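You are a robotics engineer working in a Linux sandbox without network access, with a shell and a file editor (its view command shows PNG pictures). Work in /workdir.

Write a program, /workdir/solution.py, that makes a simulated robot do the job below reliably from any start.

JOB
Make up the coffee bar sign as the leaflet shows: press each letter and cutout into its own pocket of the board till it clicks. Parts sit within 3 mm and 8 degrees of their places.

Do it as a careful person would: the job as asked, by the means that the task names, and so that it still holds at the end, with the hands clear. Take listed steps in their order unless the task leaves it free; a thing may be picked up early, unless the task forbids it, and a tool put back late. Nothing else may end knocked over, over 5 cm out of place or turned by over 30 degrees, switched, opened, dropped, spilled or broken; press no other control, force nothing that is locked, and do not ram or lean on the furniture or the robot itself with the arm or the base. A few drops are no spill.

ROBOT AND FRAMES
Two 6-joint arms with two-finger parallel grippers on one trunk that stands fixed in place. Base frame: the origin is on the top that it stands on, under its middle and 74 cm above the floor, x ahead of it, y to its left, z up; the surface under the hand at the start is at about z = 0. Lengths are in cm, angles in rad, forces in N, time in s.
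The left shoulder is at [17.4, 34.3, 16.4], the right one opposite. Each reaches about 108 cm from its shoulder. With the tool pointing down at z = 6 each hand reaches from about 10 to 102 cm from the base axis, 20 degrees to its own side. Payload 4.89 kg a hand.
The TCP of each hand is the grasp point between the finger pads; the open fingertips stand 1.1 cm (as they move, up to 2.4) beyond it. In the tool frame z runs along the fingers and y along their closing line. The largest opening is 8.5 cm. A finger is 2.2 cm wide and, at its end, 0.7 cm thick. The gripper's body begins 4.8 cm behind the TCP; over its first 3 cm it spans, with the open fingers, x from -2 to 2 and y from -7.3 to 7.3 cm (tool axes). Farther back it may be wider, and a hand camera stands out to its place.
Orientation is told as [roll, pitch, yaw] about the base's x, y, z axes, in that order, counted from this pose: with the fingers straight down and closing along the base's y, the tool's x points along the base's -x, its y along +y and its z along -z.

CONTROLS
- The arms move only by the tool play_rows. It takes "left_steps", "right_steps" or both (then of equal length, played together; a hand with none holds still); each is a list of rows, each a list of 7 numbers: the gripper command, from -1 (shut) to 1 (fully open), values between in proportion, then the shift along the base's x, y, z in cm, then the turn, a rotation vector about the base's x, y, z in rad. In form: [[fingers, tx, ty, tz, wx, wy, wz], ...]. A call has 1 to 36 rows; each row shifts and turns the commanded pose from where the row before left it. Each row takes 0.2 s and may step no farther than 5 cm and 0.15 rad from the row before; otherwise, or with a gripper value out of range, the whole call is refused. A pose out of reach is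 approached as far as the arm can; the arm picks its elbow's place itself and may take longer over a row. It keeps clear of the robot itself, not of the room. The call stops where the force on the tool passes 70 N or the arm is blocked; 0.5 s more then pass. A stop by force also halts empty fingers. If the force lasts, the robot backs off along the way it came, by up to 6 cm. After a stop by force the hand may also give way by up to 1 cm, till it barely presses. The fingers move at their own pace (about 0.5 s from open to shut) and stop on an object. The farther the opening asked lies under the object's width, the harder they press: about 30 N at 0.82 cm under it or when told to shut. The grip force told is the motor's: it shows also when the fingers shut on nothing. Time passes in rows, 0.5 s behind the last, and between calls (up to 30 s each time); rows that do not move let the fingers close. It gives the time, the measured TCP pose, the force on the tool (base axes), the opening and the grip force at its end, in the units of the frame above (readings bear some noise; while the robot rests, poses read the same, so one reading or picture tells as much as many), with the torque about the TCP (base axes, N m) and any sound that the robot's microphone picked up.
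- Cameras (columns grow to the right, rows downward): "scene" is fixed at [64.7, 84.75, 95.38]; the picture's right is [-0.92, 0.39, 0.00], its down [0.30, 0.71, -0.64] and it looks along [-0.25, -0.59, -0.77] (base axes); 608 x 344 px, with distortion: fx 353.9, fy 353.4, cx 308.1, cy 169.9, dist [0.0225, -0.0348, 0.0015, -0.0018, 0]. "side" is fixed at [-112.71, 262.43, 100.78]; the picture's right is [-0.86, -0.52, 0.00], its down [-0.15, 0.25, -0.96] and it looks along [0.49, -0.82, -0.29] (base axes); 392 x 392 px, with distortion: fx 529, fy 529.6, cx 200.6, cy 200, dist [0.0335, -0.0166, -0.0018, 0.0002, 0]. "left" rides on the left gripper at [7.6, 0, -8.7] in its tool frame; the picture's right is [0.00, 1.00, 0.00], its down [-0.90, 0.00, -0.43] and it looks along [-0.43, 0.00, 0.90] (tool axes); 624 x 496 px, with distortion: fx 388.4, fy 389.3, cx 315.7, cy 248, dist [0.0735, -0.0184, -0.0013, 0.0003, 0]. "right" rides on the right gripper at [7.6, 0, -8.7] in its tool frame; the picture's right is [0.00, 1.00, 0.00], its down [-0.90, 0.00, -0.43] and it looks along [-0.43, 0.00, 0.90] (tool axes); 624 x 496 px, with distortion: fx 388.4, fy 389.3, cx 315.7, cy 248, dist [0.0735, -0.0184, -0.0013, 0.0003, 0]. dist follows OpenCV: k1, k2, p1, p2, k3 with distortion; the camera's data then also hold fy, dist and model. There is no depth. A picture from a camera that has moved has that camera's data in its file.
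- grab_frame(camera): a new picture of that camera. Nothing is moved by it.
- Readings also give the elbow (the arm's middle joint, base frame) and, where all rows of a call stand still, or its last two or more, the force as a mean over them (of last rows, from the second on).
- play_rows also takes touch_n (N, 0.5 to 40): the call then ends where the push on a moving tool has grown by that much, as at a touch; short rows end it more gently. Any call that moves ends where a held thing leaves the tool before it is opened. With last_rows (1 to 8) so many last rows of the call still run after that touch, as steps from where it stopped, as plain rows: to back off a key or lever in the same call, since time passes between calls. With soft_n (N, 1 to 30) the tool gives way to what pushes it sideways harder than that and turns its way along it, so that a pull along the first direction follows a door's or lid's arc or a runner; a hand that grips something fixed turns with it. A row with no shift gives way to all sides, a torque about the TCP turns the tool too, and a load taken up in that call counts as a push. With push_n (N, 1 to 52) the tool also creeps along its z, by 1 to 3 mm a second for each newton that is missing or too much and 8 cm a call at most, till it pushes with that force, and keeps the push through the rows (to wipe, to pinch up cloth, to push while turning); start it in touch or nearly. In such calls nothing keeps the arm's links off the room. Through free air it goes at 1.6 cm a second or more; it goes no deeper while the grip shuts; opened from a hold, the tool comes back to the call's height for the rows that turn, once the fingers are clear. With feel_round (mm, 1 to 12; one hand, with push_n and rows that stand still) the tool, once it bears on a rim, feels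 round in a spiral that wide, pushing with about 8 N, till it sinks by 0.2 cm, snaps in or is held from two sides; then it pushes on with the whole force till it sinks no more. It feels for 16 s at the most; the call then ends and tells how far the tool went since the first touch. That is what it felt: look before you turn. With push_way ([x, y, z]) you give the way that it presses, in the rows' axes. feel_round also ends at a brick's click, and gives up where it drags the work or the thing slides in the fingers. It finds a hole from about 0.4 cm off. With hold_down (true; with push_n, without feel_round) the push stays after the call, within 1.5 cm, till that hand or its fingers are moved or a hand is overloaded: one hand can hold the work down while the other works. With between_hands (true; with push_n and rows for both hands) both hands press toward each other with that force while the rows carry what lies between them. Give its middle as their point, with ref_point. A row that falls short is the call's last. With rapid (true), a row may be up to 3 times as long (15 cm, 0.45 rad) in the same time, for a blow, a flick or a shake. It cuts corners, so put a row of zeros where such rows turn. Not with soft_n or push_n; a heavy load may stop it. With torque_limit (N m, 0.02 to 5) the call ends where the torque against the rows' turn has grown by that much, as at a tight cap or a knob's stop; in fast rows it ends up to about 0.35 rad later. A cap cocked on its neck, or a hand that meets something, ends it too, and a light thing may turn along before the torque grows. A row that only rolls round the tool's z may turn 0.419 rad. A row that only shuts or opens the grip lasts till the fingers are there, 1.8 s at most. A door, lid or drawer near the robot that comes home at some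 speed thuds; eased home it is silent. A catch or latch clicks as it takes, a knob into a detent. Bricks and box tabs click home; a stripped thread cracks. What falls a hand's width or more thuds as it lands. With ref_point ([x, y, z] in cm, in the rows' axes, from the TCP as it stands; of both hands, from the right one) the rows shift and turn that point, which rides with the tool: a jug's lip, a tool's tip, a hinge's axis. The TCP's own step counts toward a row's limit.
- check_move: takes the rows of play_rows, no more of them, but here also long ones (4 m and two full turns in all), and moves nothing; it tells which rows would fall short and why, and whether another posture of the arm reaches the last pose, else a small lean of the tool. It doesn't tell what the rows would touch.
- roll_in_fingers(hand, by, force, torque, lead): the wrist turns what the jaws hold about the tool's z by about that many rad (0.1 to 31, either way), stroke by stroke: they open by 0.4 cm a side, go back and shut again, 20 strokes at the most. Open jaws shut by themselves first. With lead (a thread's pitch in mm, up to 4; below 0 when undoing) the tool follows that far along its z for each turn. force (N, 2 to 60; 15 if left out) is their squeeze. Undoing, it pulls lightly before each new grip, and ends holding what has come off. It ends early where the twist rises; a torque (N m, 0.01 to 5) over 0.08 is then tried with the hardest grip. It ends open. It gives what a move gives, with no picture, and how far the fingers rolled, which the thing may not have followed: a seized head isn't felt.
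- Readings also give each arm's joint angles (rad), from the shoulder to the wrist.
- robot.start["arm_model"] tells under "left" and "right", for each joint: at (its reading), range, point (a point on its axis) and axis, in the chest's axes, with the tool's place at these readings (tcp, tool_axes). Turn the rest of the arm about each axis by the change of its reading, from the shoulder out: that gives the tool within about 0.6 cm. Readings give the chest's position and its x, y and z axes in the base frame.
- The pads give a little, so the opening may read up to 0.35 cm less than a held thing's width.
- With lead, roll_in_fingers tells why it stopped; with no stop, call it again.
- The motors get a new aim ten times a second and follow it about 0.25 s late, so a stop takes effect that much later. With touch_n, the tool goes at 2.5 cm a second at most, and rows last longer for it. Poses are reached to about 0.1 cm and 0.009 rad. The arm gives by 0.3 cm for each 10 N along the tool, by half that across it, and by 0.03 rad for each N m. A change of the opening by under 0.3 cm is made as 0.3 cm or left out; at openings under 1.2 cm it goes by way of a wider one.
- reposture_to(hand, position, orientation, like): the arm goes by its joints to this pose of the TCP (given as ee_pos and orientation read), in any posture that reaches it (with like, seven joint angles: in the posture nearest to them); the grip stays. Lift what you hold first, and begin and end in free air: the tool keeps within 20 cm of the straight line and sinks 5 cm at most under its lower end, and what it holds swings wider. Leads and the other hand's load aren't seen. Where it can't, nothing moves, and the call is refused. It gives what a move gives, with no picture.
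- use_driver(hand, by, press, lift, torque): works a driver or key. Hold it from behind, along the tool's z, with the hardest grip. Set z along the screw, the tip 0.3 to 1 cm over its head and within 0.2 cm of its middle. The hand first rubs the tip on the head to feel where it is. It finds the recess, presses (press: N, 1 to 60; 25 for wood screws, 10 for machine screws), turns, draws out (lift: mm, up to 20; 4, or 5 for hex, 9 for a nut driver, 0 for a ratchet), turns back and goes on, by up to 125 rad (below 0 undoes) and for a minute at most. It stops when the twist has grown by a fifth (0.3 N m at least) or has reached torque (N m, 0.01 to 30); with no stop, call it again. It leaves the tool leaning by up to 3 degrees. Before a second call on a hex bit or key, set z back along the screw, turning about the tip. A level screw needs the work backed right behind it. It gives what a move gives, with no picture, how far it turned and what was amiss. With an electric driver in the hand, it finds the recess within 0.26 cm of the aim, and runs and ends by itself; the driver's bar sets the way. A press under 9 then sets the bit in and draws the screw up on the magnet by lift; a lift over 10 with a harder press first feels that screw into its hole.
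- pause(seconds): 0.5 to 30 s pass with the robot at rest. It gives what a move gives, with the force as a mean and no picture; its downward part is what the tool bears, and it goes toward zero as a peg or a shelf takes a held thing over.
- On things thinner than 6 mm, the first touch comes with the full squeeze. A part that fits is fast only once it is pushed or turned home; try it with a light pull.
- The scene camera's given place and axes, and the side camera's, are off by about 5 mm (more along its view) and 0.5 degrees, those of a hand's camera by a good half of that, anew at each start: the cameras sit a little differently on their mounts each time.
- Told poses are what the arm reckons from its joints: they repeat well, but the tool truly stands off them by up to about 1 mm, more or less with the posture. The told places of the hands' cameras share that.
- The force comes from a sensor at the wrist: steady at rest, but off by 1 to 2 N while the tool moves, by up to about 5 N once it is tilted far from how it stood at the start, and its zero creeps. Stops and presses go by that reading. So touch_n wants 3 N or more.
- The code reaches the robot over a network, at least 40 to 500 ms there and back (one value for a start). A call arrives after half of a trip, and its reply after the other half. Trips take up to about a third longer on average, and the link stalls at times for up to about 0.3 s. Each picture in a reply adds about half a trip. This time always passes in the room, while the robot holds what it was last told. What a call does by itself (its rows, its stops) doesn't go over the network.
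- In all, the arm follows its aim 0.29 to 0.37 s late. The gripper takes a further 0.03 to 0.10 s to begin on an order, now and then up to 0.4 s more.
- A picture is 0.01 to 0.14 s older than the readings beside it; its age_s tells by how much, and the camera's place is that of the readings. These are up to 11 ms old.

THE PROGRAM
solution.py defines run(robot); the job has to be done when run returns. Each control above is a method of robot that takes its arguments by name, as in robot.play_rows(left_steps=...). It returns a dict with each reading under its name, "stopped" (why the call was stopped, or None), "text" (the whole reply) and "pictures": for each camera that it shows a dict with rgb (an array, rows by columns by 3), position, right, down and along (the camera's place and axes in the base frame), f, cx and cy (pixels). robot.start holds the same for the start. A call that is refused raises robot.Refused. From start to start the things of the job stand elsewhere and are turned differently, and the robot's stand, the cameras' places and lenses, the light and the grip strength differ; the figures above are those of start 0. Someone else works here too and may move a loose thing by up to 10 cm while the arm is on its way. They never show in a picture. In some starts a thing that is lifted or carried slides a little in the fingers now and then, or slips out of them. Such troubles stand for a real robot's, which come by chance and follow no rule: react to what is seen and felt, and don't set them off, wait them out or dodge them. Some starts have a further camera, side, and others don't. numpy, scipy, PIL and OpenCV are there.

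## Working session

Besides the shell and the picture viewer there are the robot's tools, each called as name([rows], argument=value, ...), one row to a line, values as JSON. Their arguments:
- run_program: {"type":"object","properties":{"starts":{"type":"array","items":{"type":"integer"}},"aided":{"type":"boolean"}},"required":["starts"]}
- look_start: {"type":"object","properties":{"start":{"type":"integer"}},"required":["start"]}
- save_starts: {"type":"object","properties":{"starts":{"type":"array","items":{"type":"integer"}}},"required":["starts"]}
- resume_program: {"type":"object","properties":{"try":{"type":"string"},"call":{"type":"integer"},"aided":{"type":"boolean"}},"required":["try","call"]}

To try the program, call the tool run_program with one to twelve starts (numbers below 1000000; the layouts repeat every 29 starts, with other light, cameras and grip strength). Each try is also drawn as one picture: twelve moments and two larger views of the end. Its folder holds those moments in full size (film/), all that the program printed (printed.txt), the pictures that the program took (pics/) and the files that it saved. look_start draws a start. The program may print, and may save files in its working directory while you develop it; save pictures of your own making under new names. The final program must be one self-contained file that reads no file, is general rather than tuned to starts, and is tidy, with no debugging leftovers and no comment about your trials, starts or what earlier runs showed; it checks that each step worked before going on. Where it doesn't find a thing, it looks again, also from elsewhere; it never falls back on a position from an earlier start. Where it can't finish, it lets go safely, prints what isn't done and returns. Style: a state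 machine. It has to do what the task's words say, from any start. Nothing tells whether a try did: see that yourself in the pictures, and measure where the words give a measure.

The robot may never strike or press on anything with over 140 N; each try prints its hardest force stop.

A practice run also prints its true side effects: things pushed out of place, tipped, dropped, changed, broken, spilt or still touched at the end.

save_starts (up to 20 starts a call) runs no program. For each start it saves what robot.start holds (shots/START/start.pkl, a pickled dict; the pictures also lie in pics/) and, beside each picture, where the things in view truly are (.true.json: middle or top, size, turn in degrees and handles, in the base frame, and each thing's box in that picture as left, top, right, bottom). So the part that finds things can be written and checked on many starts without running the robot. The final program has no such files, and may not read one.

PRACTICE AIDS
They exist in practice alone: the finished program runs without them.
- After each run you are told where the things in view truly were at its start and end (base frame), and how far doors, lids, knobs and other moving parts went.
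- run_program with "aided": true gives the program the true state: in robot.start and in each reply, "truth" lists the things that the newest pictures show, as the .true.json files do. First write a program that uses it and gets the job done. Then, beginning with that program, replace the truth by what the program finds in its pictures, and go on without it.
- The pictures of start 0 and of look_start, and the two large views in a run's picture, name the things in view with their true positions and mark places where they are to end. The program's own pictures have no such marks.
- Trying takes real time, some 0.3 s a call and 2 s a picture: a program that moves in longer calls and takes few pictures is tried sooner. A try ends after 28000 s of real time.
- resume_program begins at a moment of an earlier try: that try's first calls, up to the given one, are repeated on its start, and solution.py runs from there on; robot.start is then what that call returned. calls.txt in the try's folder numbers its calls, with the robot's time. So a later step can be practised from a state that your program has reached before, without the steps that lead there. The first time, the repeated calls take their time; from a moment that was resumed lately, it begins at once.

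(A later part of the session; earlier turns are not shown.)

run_program(starts=[229,230,231,232,233,234,235,236,237,238])

```text
start 229: the program ran to its end; ended at 724 s after 454 calls; force stops 0; side effects: none; picture: runs/038_start229/film.png
truly, at the start (base frame, cm): sign board middle [36.0, -10.0, 0.9], turned -90.0 degrees; cream c letter middle [16.4, -8.5, 1.0], turned -129.0 degrees; cream o letter middle [56.8, -43.4, 1.0], turned 78.0 degrees; cream f letter middle [27.1, -44.9, 1.0], turned 162.0 degrees; cream f letter middle [8.7, 25.8, 1.0], turned -171.0 degrees; cream e letter middle [35.3, 25.1, 1.0], turned 81.0 degrees; cream e letter middle [37.6, 41.6, 1.0], turned 48.0 degrees; yellow b letter middle [43.6, -31.6, 1.0], turned -41.0 degrees; yellow a letter middle [17.2, -21.0, 1.0], turned 119.0 degrees; yellow r letter middle [26.0, -30.1, 1.0], turned -108.0 degrees; cup cutout middle [43.4, 13.7, 1.0], turned 77.0 degrees; saucer cutout middle [36.0, 16.2, 0.6], turned 82.0 degrees; steam cutout middle [45.5, -42.8, 1.0], turned -136.0 degrees; steam cutout middle [13.4, -30.1, 1.0], turned -73.0 degrees; steam cutout middle [18.5, 11.6, 1.0], turned 63.0 degrees; bean cutout middle [17.2, 6.3, 1.0], turned -37.0 degrees
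truly, at the end (base frame, cm): sign board middle [36.1, -10.0, 0.9], turned -90.0 degrees; cream c letter middle [43.3, 1.5, 2.3], turned -90.0 degrees; cream o letter middle [43.3, -3.1, 2.3], turned 90.0 degrees; cream f letter middle [43.3, -7.7, 2.3], turned -90.0 degrees; cream f letter middle [43.3, -12.3, 2.3], turned -90.0 degrees; cream e letter middle [43.3, -21.5, 2.3], turned -90.0 degrees; cream e letter middle [43.3, -16.9, 2.3], turned -90.0 degrees; yellow b letter middle [35.7, 1.5, 2.3], turned -90.0 degrees; yellow a letter middle [35.7, -3.1, 2.3], turned -90.0 degrees; yellow r letter middle [35.7, -7.7, 2.3], turned -90.0 degrees; cup cutout middle [30.3, -18.8, 2.3], turned -91.0 degrees; saucer cutout middle [27.0, -18.2, 2.3], turned -90.0 degrees; steam cutout middle [36.1, -15.5, 2.3], turned -90.0 degrees; steam cutout middle [36.1, -20.9, 2.3], turned -90.0 degrees; steam cutout middle [36.1, -18.2, 2.3], turned 90.0 degrees; bean cutout middle [28.8, 0.0, 2.3], turned -89.0 degrees
16 of 16 parts are seated.

start 230: the program ran to its end; ended at 787 s after 502 calls; force stops 0; side effects: none; picture: runs/038_start230/film.png
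truly, at the start (base frame, cm): sign board middle [34.5, -3.9, 0.9], turned -89.0 degrees; cream c letter middle [36.4, 25.1, 1.0], turned -16.0 degrees; cream o letter middle [35.5, -29.3, 1.0], turned -158.0 degrees; cream f letter middle [41.0, -39.6, 1.0], turned -37.0 degrees; cream f letter middle [13.0, 24.5, 1.0], turned -30.0 degrees; cream e letter middle [58.2, 40.6, 1.0], turned -27.0 degrees; cream e letter middle [29.2, 35.5, 1.0], turned -33.0 degrees; yellow b letter middle [19.6, -32.2, 1.0], turned 93.0 degrees; yellow a letter middle [13.0, -11.8, 1.0], turned -107.0 degrees; yellow r letter middle [46.4, -25.0, 1.0], turned -80.0 degrees; cup cutout middle [39.4, 38.9, 1.0], turned 7.0 degrees; saucer cutout middle [50.0, 13.7, 0.6], turned 72.0 degrees; steam cutout middle [51.3, -6.3, 1.0], turned -78.0 degrees; steam cutout middle [18.1, -24.8, 1.0], turned 46.0 degrees; steam cutout middle [13.2, 31.3, 1.0], turned 154.0 degrees; bean cutout middle [46.3, 50.8, 1.0], turned -113.0 degrees
truly, at the end (base frame, cm): sign board middle [34.7, -4.0, 0.9], turned -89.0 degrees; cream c letter middle [41.6, 7.6, 2.3], turned -89.0 degrees; cream o letter middle [41.7, 3.0, 2.3], turned -89.0 degrees; cream f letter middle [41.8, -1.6, 2.3], turned -89.0 degrees; cream f letter middle [41.9, -6.2, 2.3], turned -89.0 degrees; cream e letter middle [42.0, -10.8, 2.3], turned -89.0 degrees; cream e letter middle [42.1, -15.4, 2.3], turned -89.0 degrees; yellow b letter middle [34.0, 7.5, 2.3], turned -89.0 degrees; yellow a letter middle [34.1, 2.9, 2.3], turned -89.0 degrees; yellow r letter middle [34.2, -1.7, 2.3], turned -89.0 degrees; cup cutout middle [29.0, -12.9, 2.3], turned -88.0 degrees; saucer cutout middle [25.7, -12.4, 2.3], turned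 -89.0 degrees; steam cutout middle [34.8, -9.5, 2.3], turned -89.0 degrees; steam cutout middle [34.8, -12.2, 2.3], turned 91.0 degrees; steam cutout middle [34.9, -14.9, 2.3], turned 90.0 degrees; bean cutout middle [27.3, -0.1, 2.3], turned 90.0 degrees
16 of 16 parts are seated.

start 231: the program ran to its end; ended at 993 s after 582 calls; force stops 0; side effects: none; picture: runs/038_start231/film.png
truly, at the start (base frame, cm): sign board middle [29.2, 3.7, 0.9], turned -83.0 degrees; cream c letter middle [18.8, 47.1, 1.0], turned 118.0 degrees; cream o letter middle [22.3, -33.8, 1.0], turned 88.0 degrees; cream f letter middle [14.3, -17.8, 1.0], turned 128.0 degrees; cream f letter middle [19.3, 34.4, 1.0], turned -173.0 degrees; cream e letter middle [33.9, 24.8, 1.0], turned -75.0 degrees; cream e letter middle [20.6, 25.2, 1.0], turned -19.0 degrees; yellow b letter middle [31.5, -38.7, 1.0], turned -135.0 degrees; yellow a letter middle [24.5, -22.6, 1.0], turned -148.0 degrees; yellow r letter middle [3.1, -16.5, 1.0], turned -149.0 degrees; cup cutout middle [27.9, 44.1, 1.0], turned -98.0 degrees; saucer cutout middle [35.2, 34.2, 0.6], turned -172.0 degrees; steam cutout middle [36.3, -21.5, 1.0], turned -178.0 degrees; steam cutout middle [10.9, -10.2, 1.0], turned 69.0 degrees; steam cutout middle [-3.9, 26.5, 1.0], turned -114.0 degrees; bean cutout middle [8.8, 18.0, 1.0], turned -37.0 degrees
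truly, at the end (base frame, cm): sign board middle [29.3, 3.6, 0.9], turned -83.0 degrees; cream c letter middle [35.1, 15.9, 2.3], turned -83.0 degrees; cream o letter middle [35.7, 11.4, 2.3], turned 97.0 degrees; cream f letter middle [36.2, 6.8, 2.3], turned -83.0 degrees; cream f letter middle [36.8, 2.2, 2.3], turned -83.0 degrees; cream e letter middle [37.3, -2.3, 2.3], turned -83.0 degrees; cream e letter middle [37.9, -6.9, 2.3], turned -83.0 degrees; yellow b letter middle [27.6, 15.0, 2.3], turned -83.0 degrees; yellow a letter middle [28.1, 10.4, 2.3], turned -83.0 degrees; yellow r letter middle [28.7, 5.9, 2.3], turned -83.0 degrees; cup cutout middle [24.6, -5.8, 2.3], turned -84.0 degrees; saucer cutout middle [21.3, -5.6, 2.3], turned -83.0 degrees; steam cutout middle [30.3, -4.5, 2.3], turned -83.0 degrees; steam cutout middle [30.0, -1.8, 2.3], turned 96.0 degrees; steam cutout middle [30.7, -7.2, 2.3], turned -83.0 degrees; bean cutout middle [20.9, 12.7, 2.3], turned -83.0 degrees
16 of 16 parts are seated.

start 232: the program ran to its end; ended at 857 s after 511 calls; force stops 0; side effects: none; picture: runs/038_start232/film.png
truly, at the start (base frame, cm): sign board middle [34.6, 18.8, 0.9], turned -83.0 degrees; cream c letter middle [15.8, 50.8, 1.0], turned -8.0 degrees; cream o letter middle [31.5, -9.8, 1.0], turned 111.0 degrees; cream f letter middle [33.6, -24.5, 1.0], turned -135.0 degrees; cream f letter middle [52.3, 52.4, 1.0], turned 144.0 degrees; cream e letter middle [27.1, 42.8, 1.0], turned 17.0 degrees; cream e letter middle [34.4, 57.8, 1.0], turned -4.0 degrees; yellow b letter middle [50.6, -10.4, 1.0], turned -167.0 degrees; yellow a letter middle [16.7, -5.9, 1.0], turned 107.0 degrees; yellow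 r letter middle [20.4, -17.2, 1.0], turned -151.0 degrees; cup cutout middle [26.9, 53.6, 1.0], turned -119.0 degrees; saucer cutout middle [60.2, 36.5, 0.6], turned 143.0 degrees; steam cutout middle [41.5, -28.3, 1.0], turned 156.0 degrees; steam cutout middle [41.5, -14.4, 1.0], turned 156.0 degrees; steam cutout middle [53.9, 38.7, 1.0], turned -56.0 degrees; bean cutout middle [54.5, 28.1, 1.0], turned -18.0 degrees
truly, at the end (base frame, cm): sign board middle [34.8, 18.7, 0.9], turned -83.0 degrees; cream c letter middle [40.5, 31.0, 2.3], turned -84.0 degrees; cream o letter middle [41.1, 26.5, 2.3], turned 97.0 degrees; cream f letter middle [41.6, 21.9, 2.3], turned -83.0 degrees; cream f letter middle [42.2, 17.3, 2.3], turned -83.0 degrees; cream e letter middle [43.3, 8.2, 2.3], turned -83.0 degrees; cream e letter middle [42.7, 12.8, 2.3], turned -83.0 degrees; yellow b letter middle [33.0, 30.1, 2.3], turned -83.0 degrees; yellow a letter middle [33.5, 25.5, 2.3], turned -84.0 degrees; yellow r letter middle [34.1, 21.0, 2.3], turned -83.0 degrees; cup cutout middle [30.1, 9.3, 2.3], turned -84.0 degrees; saucer cutout middle [26.7, 9.5, 2.3], turned -83.0 degrees; steam cutout middle [36.1, 7.9, 2.3], turned 97.0 degrees; steam cutout middle [35.7, 10.6, 2.3], turned 97.0 degrees; steam cutout middle [35.4, 13.3, 2.3], turned -84.0 degrees; bean cutout middle [27.0, 21.8, 2.3], turned -83.0 degrees
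16 of 16 parts are seated.

start 233: the program ran to its end; ended at 671 s after 438 calls; force stops 0; side effects: none; picture: runs/038_start233/film.png
truly, at the start (base frame, cm): sign board middle [36.0, 20.0, 0.9], turned -90.0 degrees; cream c letter middle [40.6, 61.9, 1.0], turned -22.0 degrees; cream o letter middle [45.4, 1.5, 1.0], turned -90.0 degrees; cream f letter middle [14.5, -24.9, 1.0], turned -160.0 degrees; cream f letter middle [19.8, 70.3, 1.0], turned -134.0 degrees; cream e letter middle [31.0, 42.7, 1.0], turned 79.0 degrees; cream e letter middle [15.5, 22.0, 1.0], turned 100.0 degrees; yellow b letter middle [22.3, -1.7, 1.0], turned 74.0 degrees; yellow a letter middle [14.8, 6.8, 1.0], turned -30.0 degrees; yellow r letter middle [38.4, -21.2, 1.0], turned 79.0 degrees; cup cutout middle [49.7, 61.6, 1.0], turned -147.0 degrees; saucer cutout middle [41.7, 53.7, 0.6], turned 54.0 degrees; steam cutout middle [33.3, -1.7, 1.0], turned 33.0 degrees; steam cutout middle [38.9, -8.2, 1.0], turned 32.0 degrees; steam cutout middle [27.1, 58.0, 1.0], turned 81.0 degrees; bean cutout middle [51.1, 15.8, 1.0], turned -65.0 degrees
truly, at the end (base frame, cm): sign board middle [36.2, 20.0, 0.9], turned -90.0 degrees; cream c letter middle [43.4, 31.5, 2.3], turned -90.0 degrees; cream o letter middle [43.4, 26.9, 2.3], turned -90.0 degrees; cream f letter middle [43.4, 17.7, 2.3], turned -90.0 degrees; cream f letter middle [43.4, 22.3, 2.3], turned -90.0 degrees; cream e letter middle [43.4, 13.1, 2.3], turned -90.0 degrees; cream e letter middle [43.4, 8.5, 2.3], turned -90.0 degrees; yellow b letter middle [35.8, 31.5, 2.3], turned -90.0 degrees; yellow a letter middle [35.8, 26.9, 2.3], turned -90.0 degrees; yellow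 r letter middle [35.8, 22.3, 2.3], turned -90.0 degrees; cup cutout middle [30.4, 11.2, 2.3], turned -90.0 degrees; saucer cutout middle [27.1, 11.8, 2.3], turned -90.0 degrees; steam cutout middle [36.2, 14.5, 2.3], turned 90.0 degrees; steam cutout middle [36.2, 11.8, 2.3], turned 89.0 degrees; steam cutout middle [36.2, 9.1, 2.3], turned -91.0 degrees; bean cutout middle [28.9, 30.0, 2.3], turned -90.0 degrees
16 of 16 parts are seated.

start 234: the program ran to its end; ended at 742 s after 471 calls; force stops 0; side effects: none; picture: runs/038_start234/film.png
truly, at the start (base frame, cm): sign board middle [38.6, 8.0, 0.9], turned -83.0 degrees; cream c letter middle [20.9, 39.5, 1.0], turned 110.0 degrees; cream o letter middle [35.0, -25.0, 1.0], turned -152.0 degrees; cream f letter middle [21.4, -19.3, 1.0], turned 39.0 degrees; cream f letter middle [19.8, 53.4, 1.0], turned -32.0 degrees; cream e letter middle [29.6, 31.8, 1.0], turned -156.0 degrees; cream e letter middle [36.0, 55.0, 1.0], turned -49.0 degrees; yellow b letter middle [32.8, -34.5, 1.0], turned 116.0 degrees; yellow a letter middle [19.7, -11.5, 1.0], turned 13.0 degrees; yellow r letter middle [12.4, -28.7, 1.0], turned 159.0 degrees; cup cutout middle [45.9, 36.6, 1.0], turned -144.0 degrees; saucer cutout middle [59.1, 48.3, 0.6], turned -72.0 degrees; steam cutout middle [29.2, -12.5, 1.0], turned -78.0 degrees; steam cutout middle [51.7, -18.0, 1.0], turned 54.0 degrees; steam cutout middle [52.7, 31.2, 1.0], turned -43.0 degrees; bean cutout middle [19.9, 14.3, 1.0], turned -67.0 degrees
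truly, at the end (base frame, cm): sign board middle [38.7, 8.0, 0.9], turned -83.0 degrees; cream c letter middle [44.6, 20.2, 2.3], turned -83.0 degrees; cream o letter middle [45.1, 15.7, 2.3], turned -83.0 degrees; cream f letter middle [45.6, 11.1, 2.3], turned -83.0 degrees; cream f letter middle [46.1, 6.5, 2.3], turned -83.0 degrees; cream e letter middle [46.7, 2.0, 2.3], turned -84.0 degrees; cream e letter middle [47.2, -2.6, 2.3], turned -84.0 degrees; yellow b letter middle [37.0, 19.4, 2.3], turned -84.0 degrees; yellow a letter middle [37.5, 14.8, 2.3], turned -84.0 degrees; yellow r letter middle [38.1, 10.2, 2.3], turned -84.0 degrees; cup cutout middle [34.0, -1.4, 2.3], turned -83.0 degrees; saucer cutout middle [30.6, -1.2, 2.3], turned -83.0 degrees; steam cutout middle [39.7, -0.2, 2.3], turned -83.0 degrees; steam cutout middle [39.4, 2.5, 2.3], turned 97.0 degrees; steam cutout middle [40.0, -2.8, 2.3], turned -83.0 degrees; bean cutout middle [30.3, 17.1, 2.3], turned -83.0 degrees
16 of 16 parts are seated.

start 235: the program ran to its end; ended at 628 s after 417 calls; force stops 0; side effects: none; picture: runs/038_start235/film.png
truly, at the start (base frame, cm): sign board middle [36.0, 0.0, 0.9], turned -90.0 degrees; cream c letter middle [10.4, 28.9, 1.0], turned -94.0 degrees; cream o letter middle [36.1, -26.3, 1.0], turned 112.0 degrees; cream f letter middle [23.1, -30.5, 1.0], turned -159.0 degrees; cream f letter middle [45.4, 40.4, 1.0], turned 59.0 degrees; cream e letter middle [21.6, 43.8, 1.0], turned 20.0 degrees; cream e letter middle [13.3, 4.9, 1.0], turned -51.0 degrees; yellow b letter middle [45.5, -25.8, 1.0], turned -68.0 degrees; yellow a letter middle [17.0, -22.4, 1.0], turned 28.0 degrees; yellow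 r letter middle [57.0, -30.5, 1.0], turned 7.0 degrees; cup cutout middle [36.2, 48.5, 1.0], turned 51.0 degrees; saucer cutout middle [6.9, 16.4, 0.6], turned 35.0 degrees; steam cutout middle [25.6, -22.3, 1.0], turned 157.0 degrees; steam cutout middle [31.2, -38.5, 1.0], turned 139.0 degrees; steam cutout middle [34.2, 38.2, 1.0], turned -47.0 degrees; bean cutout middle [41.5, 19.9, 1.0], turned 101.0 degrees
truly, at the end (base frame, cm): sign board middle [36.2, 0.0, 0.9], turned -90.0 degrees; cream c letter middle [43.4, 11.5, 2.3], turned -90.0 degrees; cream o letter middle [43.4, 6.9, 2.3], turned 90.0 degrees; cream f letter middle [43.4, 2.3, 2.3], turned -90.0 degrees; cream f letter middle [43.4, -2.3, 2.3], turned -90.0 degrees; cream e letter middle [43.4, -11.5, 2.3], turned -90.0 degrees; cream e letter middle [43.4, -6.9, 2.3], turned -90.0 degrees; yellow b letter middle [35.8, 11.5, 2.3], turned -90.0 degrees; yellow a letter middle [35.8, 6.9, 2.3], turned -90.0 degrees; yellow r letter middle [35.8, 2.3, 2.3], turned -91.0 degrees; cup cutout middle [30.4, -8.8, 2.3], turned -91.0 degrees; saucer cutout middle [27.1, -8.2, 2.3], turned -90.0 degrees; steam cutout middle [36.2, -5.5, 2.3], turned -90.0 degrees; steam cutout middle [36.2, -8.2, 2.3], turned 90.0 degrees; steam cutout middle [36.2, -10.9, 2.3], turned -90.0 degrees; bean cutout middle [28.9, 10.0, 2.3], turned 90.0 degrees
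16 of 16 parts are seated.

start 236: the program ran to its end; ended at 647 s after 410 calls; force stops 0; side effects: none; picture: runs/038_start236/film.png
truly, at the start (base frame, cm): sign board middle [35.0, 0.2, 0.9], turned -89.0 degrees; cream c letter middle [25.9, 30.7, 1.0], turned 160.0 degrees; cream o letter middle [44.4, -29.0, 1.0], turned 30.0 degrees; cream f letter middle [36.8, -47.6, 1.0], turned -105.0 degrees; cream f letter middle [14.6, 26.0, 1.0], turned 136.0 degrees; cream e letter middle [44.7, 32.3, 1.0], turned -155.0 degrees; cream e letter middle [36.1, 21.7, 1.0], turned -160.0 degrees; yellow b letter middle [29.1, -22.6, 1.0], turned -101.0 degrees; yellow a letter middle [36.6, -27.3, 1.0], turned 161.0 degrees; yellow r letter middle [21.1, -43.3, 1.0], turned -112.0 degrees; cup cutout middle [20.2, 48.6, 1.0], turned 74.0 degrees; saucer cutout middle [24.7, 22.3, 0.6], turned 89.0 degrees; steam cutout middle [17.1, -30.0, 1.0], turned -166.0 degrees; steam cutout middle [43.7, -19.5, 1.0], turned -171.0 degrees; steam cutout middle [50.9, -0.8, 1.0], turned 104.0 degrees; bean cutout middle [15.5, 2.4, 1.0], turned -91.0 degrees
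truly, at the end (base frame, cm): sign board middle [35.2, 0.0, 0.9], turned -89.0 degrees; cream c letter middle [42.2, 11.6, 2.3], turned -89.0 degrees; cream o letter middle [42.3, 7.0, 2.3], turned 91.0 degrees; cream f letter middle [42.4, 2.4, 2.3], turned -89.0 degrees; cream f letter middle [42.4, -2.2, 2.3], turned -89.0 degrees; cream e letter middle [42.6, -11.4, 2.3], turned -89.0 degrees; cream e letter middle [42.5, -6.8, 2.3], turned -89.0 degrees; yellow b letter middle [34.6, 11.5, 2.3], turned -89.0 degrees; yellow a letter middle [34.7, 6.9, 2.3], turned -89.0 degrees; yellow r letter middle [34.8, 2.3, 2.3], turned -89.0 degrees; cup cutout middle [29.5, -8.9, 2.3], turned -89.0 degrees; saucer cutout middle [26.2, -8.3, 2.3], turned -89.0 degrees; steam cutout middle [35.4, -10.9, 2.3], turned -89.0 degrees; steam cutout middle [35.3, -8.2, 2.3], turned -89.0 degrees; steam cutout middle [35.3, -5.5, 2.3], turned 90.0 degrees; bean cutout middle [27.8, 9.9, 2.3], turned -90.0 degrees
16 of 16 parts are seated.

start 237: the program ran to its end; ended at 703 s after 400 calls; force stops 0; side effects: none; picture: runs/038_start237/film.png
truly, at the start (base frame, cm): sign board middle [38.9, 1.7, 0.9], turned -91.0 degrees; cream c letter middle [16.8, 32.8, 1.0], turned 50.0 degrees; cream o letter middle [45.0, -23.8, 1.0], turned -14.0 degrees; cream f letter middle [36.3, -34.3, 1.0], turned 120.0 degrees; cream f letter middle [37.1, 22.7, 1.0], turned -19.0 degrees; cream e letter middle [14.0, 13.2, 1.0], turned 5.0 degrees; cream e letter middle [30.9, 52.7, 1.0], turned -1.0 degrees; yellow b letter middle [22.9, -22.8, 1.0], turned 89.0 degrees; yellow a letter middle [20.1, -13.5, 1.0], turned -85.0 degrees; yellow r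 letter middle [47.0, -34.3, 1.0], turned 102.0 degrees; cup cutout middle [44.8, 42.6, 1.0], turned -7.0 degrees; saucer cutout middle [11.7, 0.9, 0.6], turned 130.0 degrees; steam cutout middle [35.9, -20.1, 1.0], turned 113.0 degrees; steam cutout middle [29.6, -43.6, 1.0], turned 31.0 degrees; steam cutout middle [34.4, 38.2, 1.0], turned -79.0 degrees; bean cutout middle [24.2, 39.3, 1.0], turned 53.0 degrees
truly, at the end (base frame, cm): sign board middle [39.1, 1.7, 0.9], turned -91.0 degrees; cream c letter middle [46.4, 13.1, 2.3], turned -91.0 degrees; cream o letter middle [46.4, 8.5, 2.3], turned 90.0 degrees; cream f letter middle [46.3, -0.7, 2.3], turned -91.0 degrees; cream f letter middle [46.3, 3.9, 2.3], turned -91.0 degrees; cream e letter middle [46.2, -5.3, 2.3], turned -90.0 degrees; cream e letter middle [46.2, -9.9, 2.3], turned -90.0 degrees; yellow b letter middle [38.8, 13.2, 2.3], turned -91.0 degrees; yellow a letter middle [38.8, 8.6, 2.3], turned -91.0 degrees; yellow r letter middle [38.7, 4.0, 2.3], turned -91.0 degrees; cup cutout middle [33.2, -7.0, 2.3], turned -91.0 degrees; saucer cutout middle [29.9, -6.4, 2.3], turned -91.0 degrees; steam cutout middle [39.0, -3.8, 2.3], turned 89.0 degrees; steam cutout middle [39.0, -6.5, 2.3], turned 89.0 degrees; steam cutout middle [39.0, -9.2, 2.3], turned -90.0 degrees; bean cutout middle [31.9, 11.8, 2.3], turned 88.0 degrees
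16 of 16 parts are seated.

start 238: the program ran to its end; ended at 608 s after 416 calls; force stops 0; side effects: none; picture: runs/038_start238/film.png
truly, at the start (base frame, cm): sign board middle [36.7, -12.0, 0.9], turned -87.0 degrees; cream c letter middle [36.8, 28.2, 1.0], turned -135.0 degrees; cream o letter middle [46.0, -53.0, 1.0], turned -9.0 degrees; cream f letter middle [21.3, -40.8, 1.0], turned 6.0 degrees; cream f letter middle [47.3, 24.3, 1.0], turned -93.0 degrees; cream e letter middle [34.0, 17.2, 1.0], turned 0.0 degrees; cream e letter middle [18.5, 33.6, 1.0], turned 58.0 degrees; yellow b letter middle [24.8, -55.0, 1.0], turned -138.0 degrees; yellow a letter middle [17.5, -17.8, 1.0], turned 171.0 degrees; yellow r letter middle [40.2, -33.6, 1.0], turned 104.0 degrees; cup cutout middle [56.9, 20.7, 1.0], turned -127.0 degrees; saucer cutout middle [27.8, 12.6, 0.6], turned 67.0 degrees; steam cutout middle [53.1, -48.1, 1.0], turned -169.0 degrees; steam cutout middle [51.7, -15.0, 1.0], turned -166.0 degrees; steam cutout middle [19.2, -1.5, 1.0], turned -17.0 degrees; bean cutout middle [51.5, 12.2, 1.0], turned -24.0 degrees
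truly, at the end (base frame, cm): sign board middle [36.9, -12.1, 0.9], turned -87.0 degrees; cream c letter middle [43.5, -0.2, 2.3], turned -87.0 degrees; cream o letter middle [43.7, -4.8, 2.3], turned 93.0 degrees; cream f letter middle [44.2, -14.0, 2.3], turned -88.0 degrees; cream f letter middle [43.9, -9.4, 2.3], turned -87.0 degrees; cream e letter middle [44.4, -18.6, 2.3], turned -87.0 degrees; cream e letter middle [44.6, -23.2, 2.3], turned -87.0 degrees; yellow b letter middle [35.9, -0.6, 2.3], turned -87.0 degrees; yellow a letter middle [36.1, -5.2, 2.3], turned -87.0 degrees; yellow r letter middle [36.3, -9.8, 2.3], turned -87.0 degrees; cup cutout middle [31.5, -21.1, 2.3], turned -88.0 degrees; saucer cutout middle [28.2, -20.7, 2.3], turned -87.0 degrees; steam cutout middle [37.2, -20.3, 2.3], turned -86.0 degrees; steam cutout middle [37.4, -23.0, 2.3], turned -88.0 degrees; steam cutout middle [37.1, -17.6, 2.3], turned -87.0 degrees; bean cutout middle [29.1, -2.4, 2.3], turned -86.0 degrees
16 of 16 parts are seated.
```

```bash
cd /workdir; ls runs/038_start231 runs/038_start231/film; ls runs/038_start231/pics | tail -4; tail -3 runs/038_start231/calls.txt; awk '{print $4}' runs/038_start231/calls.txt | sort | uniq -c
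```

```text
runs/038_start231:
calls.txt
film
film.png
pics
printed.txt
solution.py

runs/038_start231/film:
00_0s.png
01_40s.png
02_86s.png
03_124s.png
04_182s.png
05_253s.png
06_317s.png
07_436s.png
08_602s.png
09_747s.png
10_873s.png
11_993s.png
627_left.json
627_left.png
636_left.json
636_left.png
580 989.5 s play_rows
581 989.8 s grab_frame
582 993.1 s play_rows
     62 check_move
    125 grab_frame
    395 play_rows
```

View /workdir/runs/038_start231/film.png

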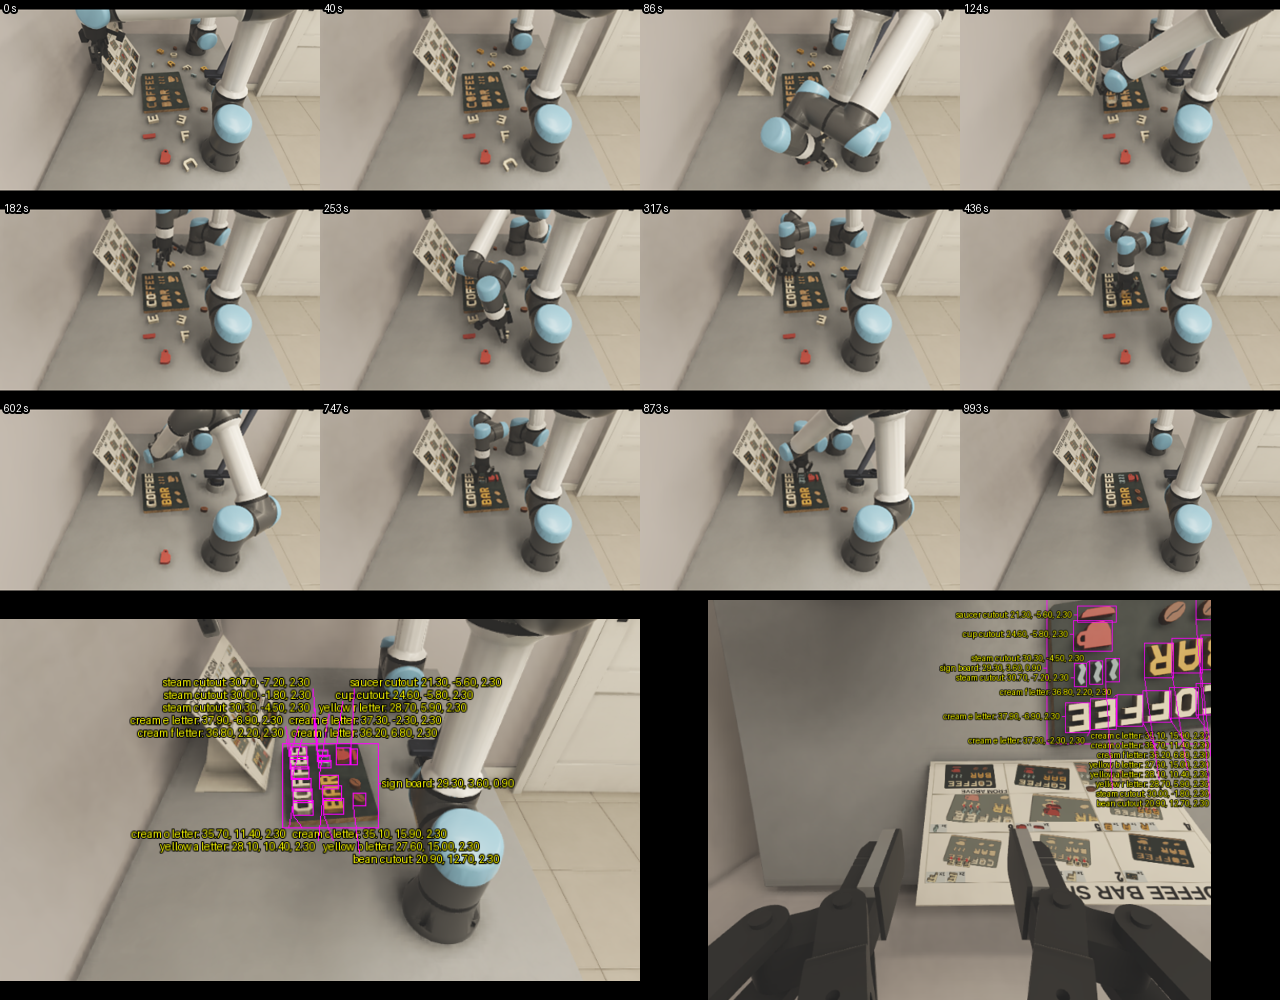

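```bash
cd /workdir && cat > endmont.py <<'EOF'
import sys,glob,cv2,numpy as np
ims=[]
for d in sorted(glob.glob(f'runs/{sys.argv[1]}_*')):
    fs=sorted(glob.glob(d+'/pics/*.png'),key=lambda f:int(f.split('/')[-1].split('_')[0]))
    im=cv2.resize(cv2.imread(fs[-1]),(390,310),interpolation=cv2.INTER_AREA); cv2.putText(im,d[-3:],(5,20),0,.7,(0,255,255),2); ims.append(im)
while len(ims)%4: ims.append(0*ims[0])
cv2.imwrite('v/see.png',np.vstack([np.hstack(ims[i:i+4]) for i in range(0,len(ims),4)]))
EOF
python endmont.py 038; ls runs/038_start229/pics; for d in runs/038_*; do echo -n "$(grep -c grab_frame $d/calls.txt) "; done
```

```text
000_left.json
000_left.png
000_right.json
000_right.png
000_scene.json
000_scene.png
000_side.json
000_side.png
006_left.json
006_left.png
008_left.json
008_left.png
011_left.json
011_left.png
015_right.json
015_right.png
018_left.json
018_left.png
022_right.json
022_right.png
025_right.json
025_right.png
027_right.json
027_right.png
030_right.json
030_right.png
033_right.json
033_right.png
039_right.json
039_right.png
041_right.json
041_right.png
044_right.json
044_right.png
047_right.json
047_right.png
062_right.json
062_right.png
065_right.json
065_right.png
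067_right.json
067_right.png
071_right.json
071_right.png
084_left.json
084_left.png
086_left.json
086_left.png
089_left.json
089_left.png
094_left.json
094_left.png
101_right.json
101_right.png
104_right.json
104_right.png
106_right.json
106_right.png
117_right.json
117_right.png
120_right.json
120_right.png
122_right.json
122_right.png
125_right.json
125_right.png
140_left.json
140_left.png
142_left.json
142_left.png
145_left.json
145_left.png
156_left.json
156_left.png
159_left.json
159_left.png
161_left.json
161_left.png
164_left.json
164_left.png
178_left.json
178_left.png
180_left.json
180_left.png
182_left.json
182_left.png
185_left.json
185_left.png
205_left.json
205_left.png
208_left.json
208_left.png
210_left.json
210_left.png
213_left.json
213_left.png
227_left.json
227_left.png
229_left.json
229_left.png
231_left.json
231_left.png
235_left.json
235_left.png
249_right.json
249_right.png
251_right.json
251_right.png
253_right.json
253_right.png
264_right.json
264_right.png
266_right.json
266_right.png
268_right.json
268_right.png
272_right.json
272_right.png
290_left.json
290_left.png
292_left.json
292_left.png
294_left.json
294_left.png
297_left.json
297_left.png
310_left.json
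310_left.png
312_left.json
312_left.png
314_left.json
314_left.png
325_left.json
325_left.png
327_left.json
327_left.png
329_left.json
329_left.png
332_left.json
332_left.png
345_left.json
345_left.png
347_left.json
347_left.png
349_left.json
349_left.png
353_left.json
353_left.png
362_left.json
362_left.png
374_right.json
374_right.png
376_right.json
376_right.png
378_right.json
378_right.png
381_right.json
381_right.png
393_right.json
393_right.png
395_right.json
395_right.png
397_right.json
397_right.png
400_right.json
400_right.png
413_right.json
413_right.png
415_right.json
415_right.png
417_right.json
417_right.png
427_right.json
427_right.png
429_right.json
429_right.png
431_right.json
431_right.png
434_right.json
434_right.png
447_right.json
447_right.png
449_right.json
449_right.png
451_right.json
451_right.png
454_right.json
454_right.png
468_right.json
468_right.png
470_right.json
470_right.png
472_right.json
472_right.png
482_right.json
482_right.png
485_right.json
485_right.png
487_right.json
487_right.png
490_right.json
490_right.png
499_right.json
499_right.png
501_right.json
501_right.png
99 105 125 112 94 93 92 91 87 90 
```

View /workdir/v/see.png

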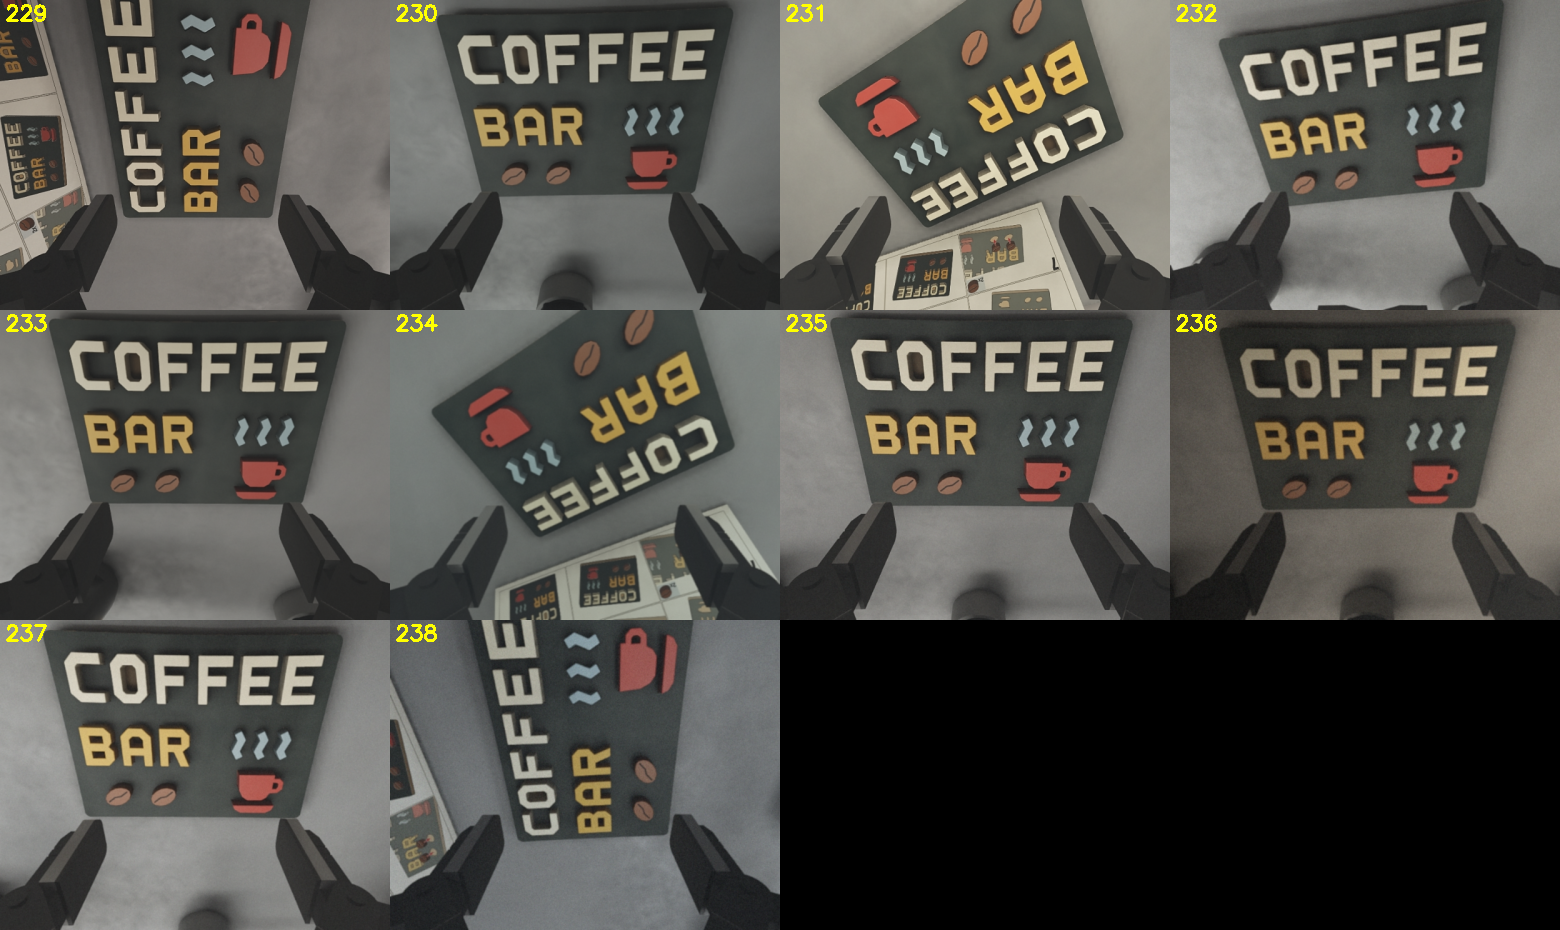

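```bash
cd /workdir && md5sum solution.py && ls && cat endmont.py && ls -d tries/* 2>/dev/null | tail -15
```

```text
9aae9eeceb555bb3670baf2984aab924  solution.py
ba.pkl
ba.py
build.py
cases.pkl
dbg1.py
dbg2.py
dbg3.py
dv.py
e1.py
ed.py
endmont.py
fake.py
geo.py
hv.py
ins.sh
lay.py
lg.sh
lib.py
mk_cases.py
mont.py
new.pkl
old.pkl
pics
runs
shapes0.py
shots
solution.py
src
src_v1
src_v2
src_v3
src_v4
src_v5
start0
sv.py
t1.py
t2.py
t_b.py
t_bb.py
t_bias.py
t_bias2.py
t_depth.py
t_e.py
t_edge.py
t_edge2.py
t_foot.py
t_foot2.py
t_held.py
t_ins.py
t_kin.py
t_lab.py
t_leaf.py
t_mv.py
t_near.py
t_plan.py
t_probe.py
t_probe2.py
t_reg.py
t_rest.py
t_ret.py
t_sau.py
t_see.py
t_see2.py
t_self.py
t_self2.py
t_self3.py
t_slip.py
t_stray.py
t_tmp.py
t_v2.py
t_vote.py
t_y.py
truths.py
unused.py
v
xlib.py
import sys,glob,cv2,numpy as np
ims=[]
for d in sorted(glob.glob(f'runs/{sys.argv[1]}_*')):
    fs=sorted(glob.glob(d+'/pics/*.png'),key=lambda f:int(f.split('/')[-1].split('_')[0]))
    im=cv2.resize(cv2.imread(fs[-1]),(390,310),interpolation=cv2.INTER_AREA); cv2.putText(im,d[-3:],(5,20),0,.7,(0,255,255),2); ims.append(im)
while len(ims)%4: ims.append(0*ims[0])
cv2.imwrite('v/see.png',np.vstack([np.hstack(ims[i:i+4]) for i in range(0,len(ims),4)]))
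```

```bash
cd /workdir && ls runs | tail -14 && d=$(ls -d runs/038_* | head -1) && ls $d && cat $d/printed.txt && cat truths.py | head -40; grep -n "^class \|^def " solution.py | head -120
```

```text
036_start225
036_start226
036_start227
037_start228
038_start229
038_start230
038_start231
038_start232
038_start233
038_start234
038_start235
038_start236
038_start237
038_start238
calls.txt
film
film.png
pics
printed.txt
solution.py
16 of 16 parts are seated.
import json,glob,numpy as np
def truth(s):
    out=[]
    for f in glob.glob(f'/workdir/shots/{s%29}/pics/*.true.json'):
        for t in json.load(open(f))['things']:
            if not any(o['name']==t['name'] and o['centre']==t['centre'] for o in out): out.append(t)
    return out
24:def pose_of(position=(0, 0, 0), rotvec=(0, 0, 0)):
31:def flat_pose(x, y, z, yaw=0.0):
35:def inverse(pose):
42:def moved(pose, points):
46:def shifted(pose, shift):
52:def step_between(start, goal):
58:def stepped(pose, step):
64:def gap(a, b):
70:def yaw_of(pose):
74:def direction(degrees):
78:def unit(v):
90:def bounding_planes(corners):
98:def lifted(ring, z):
102:def outward(ring):
108:def grown(ring, by):
114:def along_ring(ring, spacing, trim=0.1):
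126:class Prism:
146:class Grip:
154:class Kind(Prism):
234:def ellipse(a, b, degrees, corners=16):
292:def seat_pose(board, pocket):
298:class Solid:
339:def fingertip(opening):
344:def raised(tool, by):
353:def gripper_balls(opening):
366:class Arm:
458:def ball_gaps(centres, radii, other_centres, other_radii):
473:class Part:
509:def solid_gaps(body, pose, centres, radii):
519:class Room:
637:def row_count(a, b):
647:class View:
743:def fit_edges(views, edges_at, pose, spread, reaches, axes=np.eye(3)):
764:def edge_misses(view, pose, points, along, change, reach):
779:def nearest_edges(view, pixels, tangent, normal, change, reach):
796:def fit_part(views, kind, pose, spread, reaches, axes=np.eye(3)):
816:def fit_board(view, room, pose, spread, reaches=(10, 6, 3, 2)):
837:def fit_mount(sightings, board):
852:def contrast(image, shown, width):
859:def find_board(view, room):
881:def find_leaflet(views):
918:def plain_face(view, room):
927:def colour_labels(view, room):
953:def has_colour(labels, colour):
957:def draw_part(image, kind, pose, project):
969:class Patch:
998:def match_part(views, votes, guesses, spread, slack, tries, lift=0.0, cell=0.1):
1024:def yawed(kind, rest, count):
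1030:def find_parts(view, room):
1060:def identify(view, room, coloured, kinds, pixel, slack):
1075:def note_parts(view, room):
1096:def stray_votes(view, room, colour):
1113:def stray_place(views, votes, room, around, reach):
1132:def find_stray(views, votes, kind, place):
1148:def fit_held(view, kind, tool, held, pushed):
1160:def is_seated(view, board, pocket, within=0.17):
1175:class Trouble(Exception):
1179:class Slipped(Exception):
1183:class Hands:
1360:class Scout:
1455:class Grasp:
1462:class Move:
1471:def tip_height(tool, width):
1477:def tilt_of(tool):
1481:def can_rest(tool):
1486:def bites(tools, contacts, width):
1492:def grasps(kind, pose, tilts, floor=0.0, rest=None, rises=(0, 0.2)):
1525:def next_rests(part, flips):
1541:class Planner:
1722:class Job:
2241:def run(robot):
```

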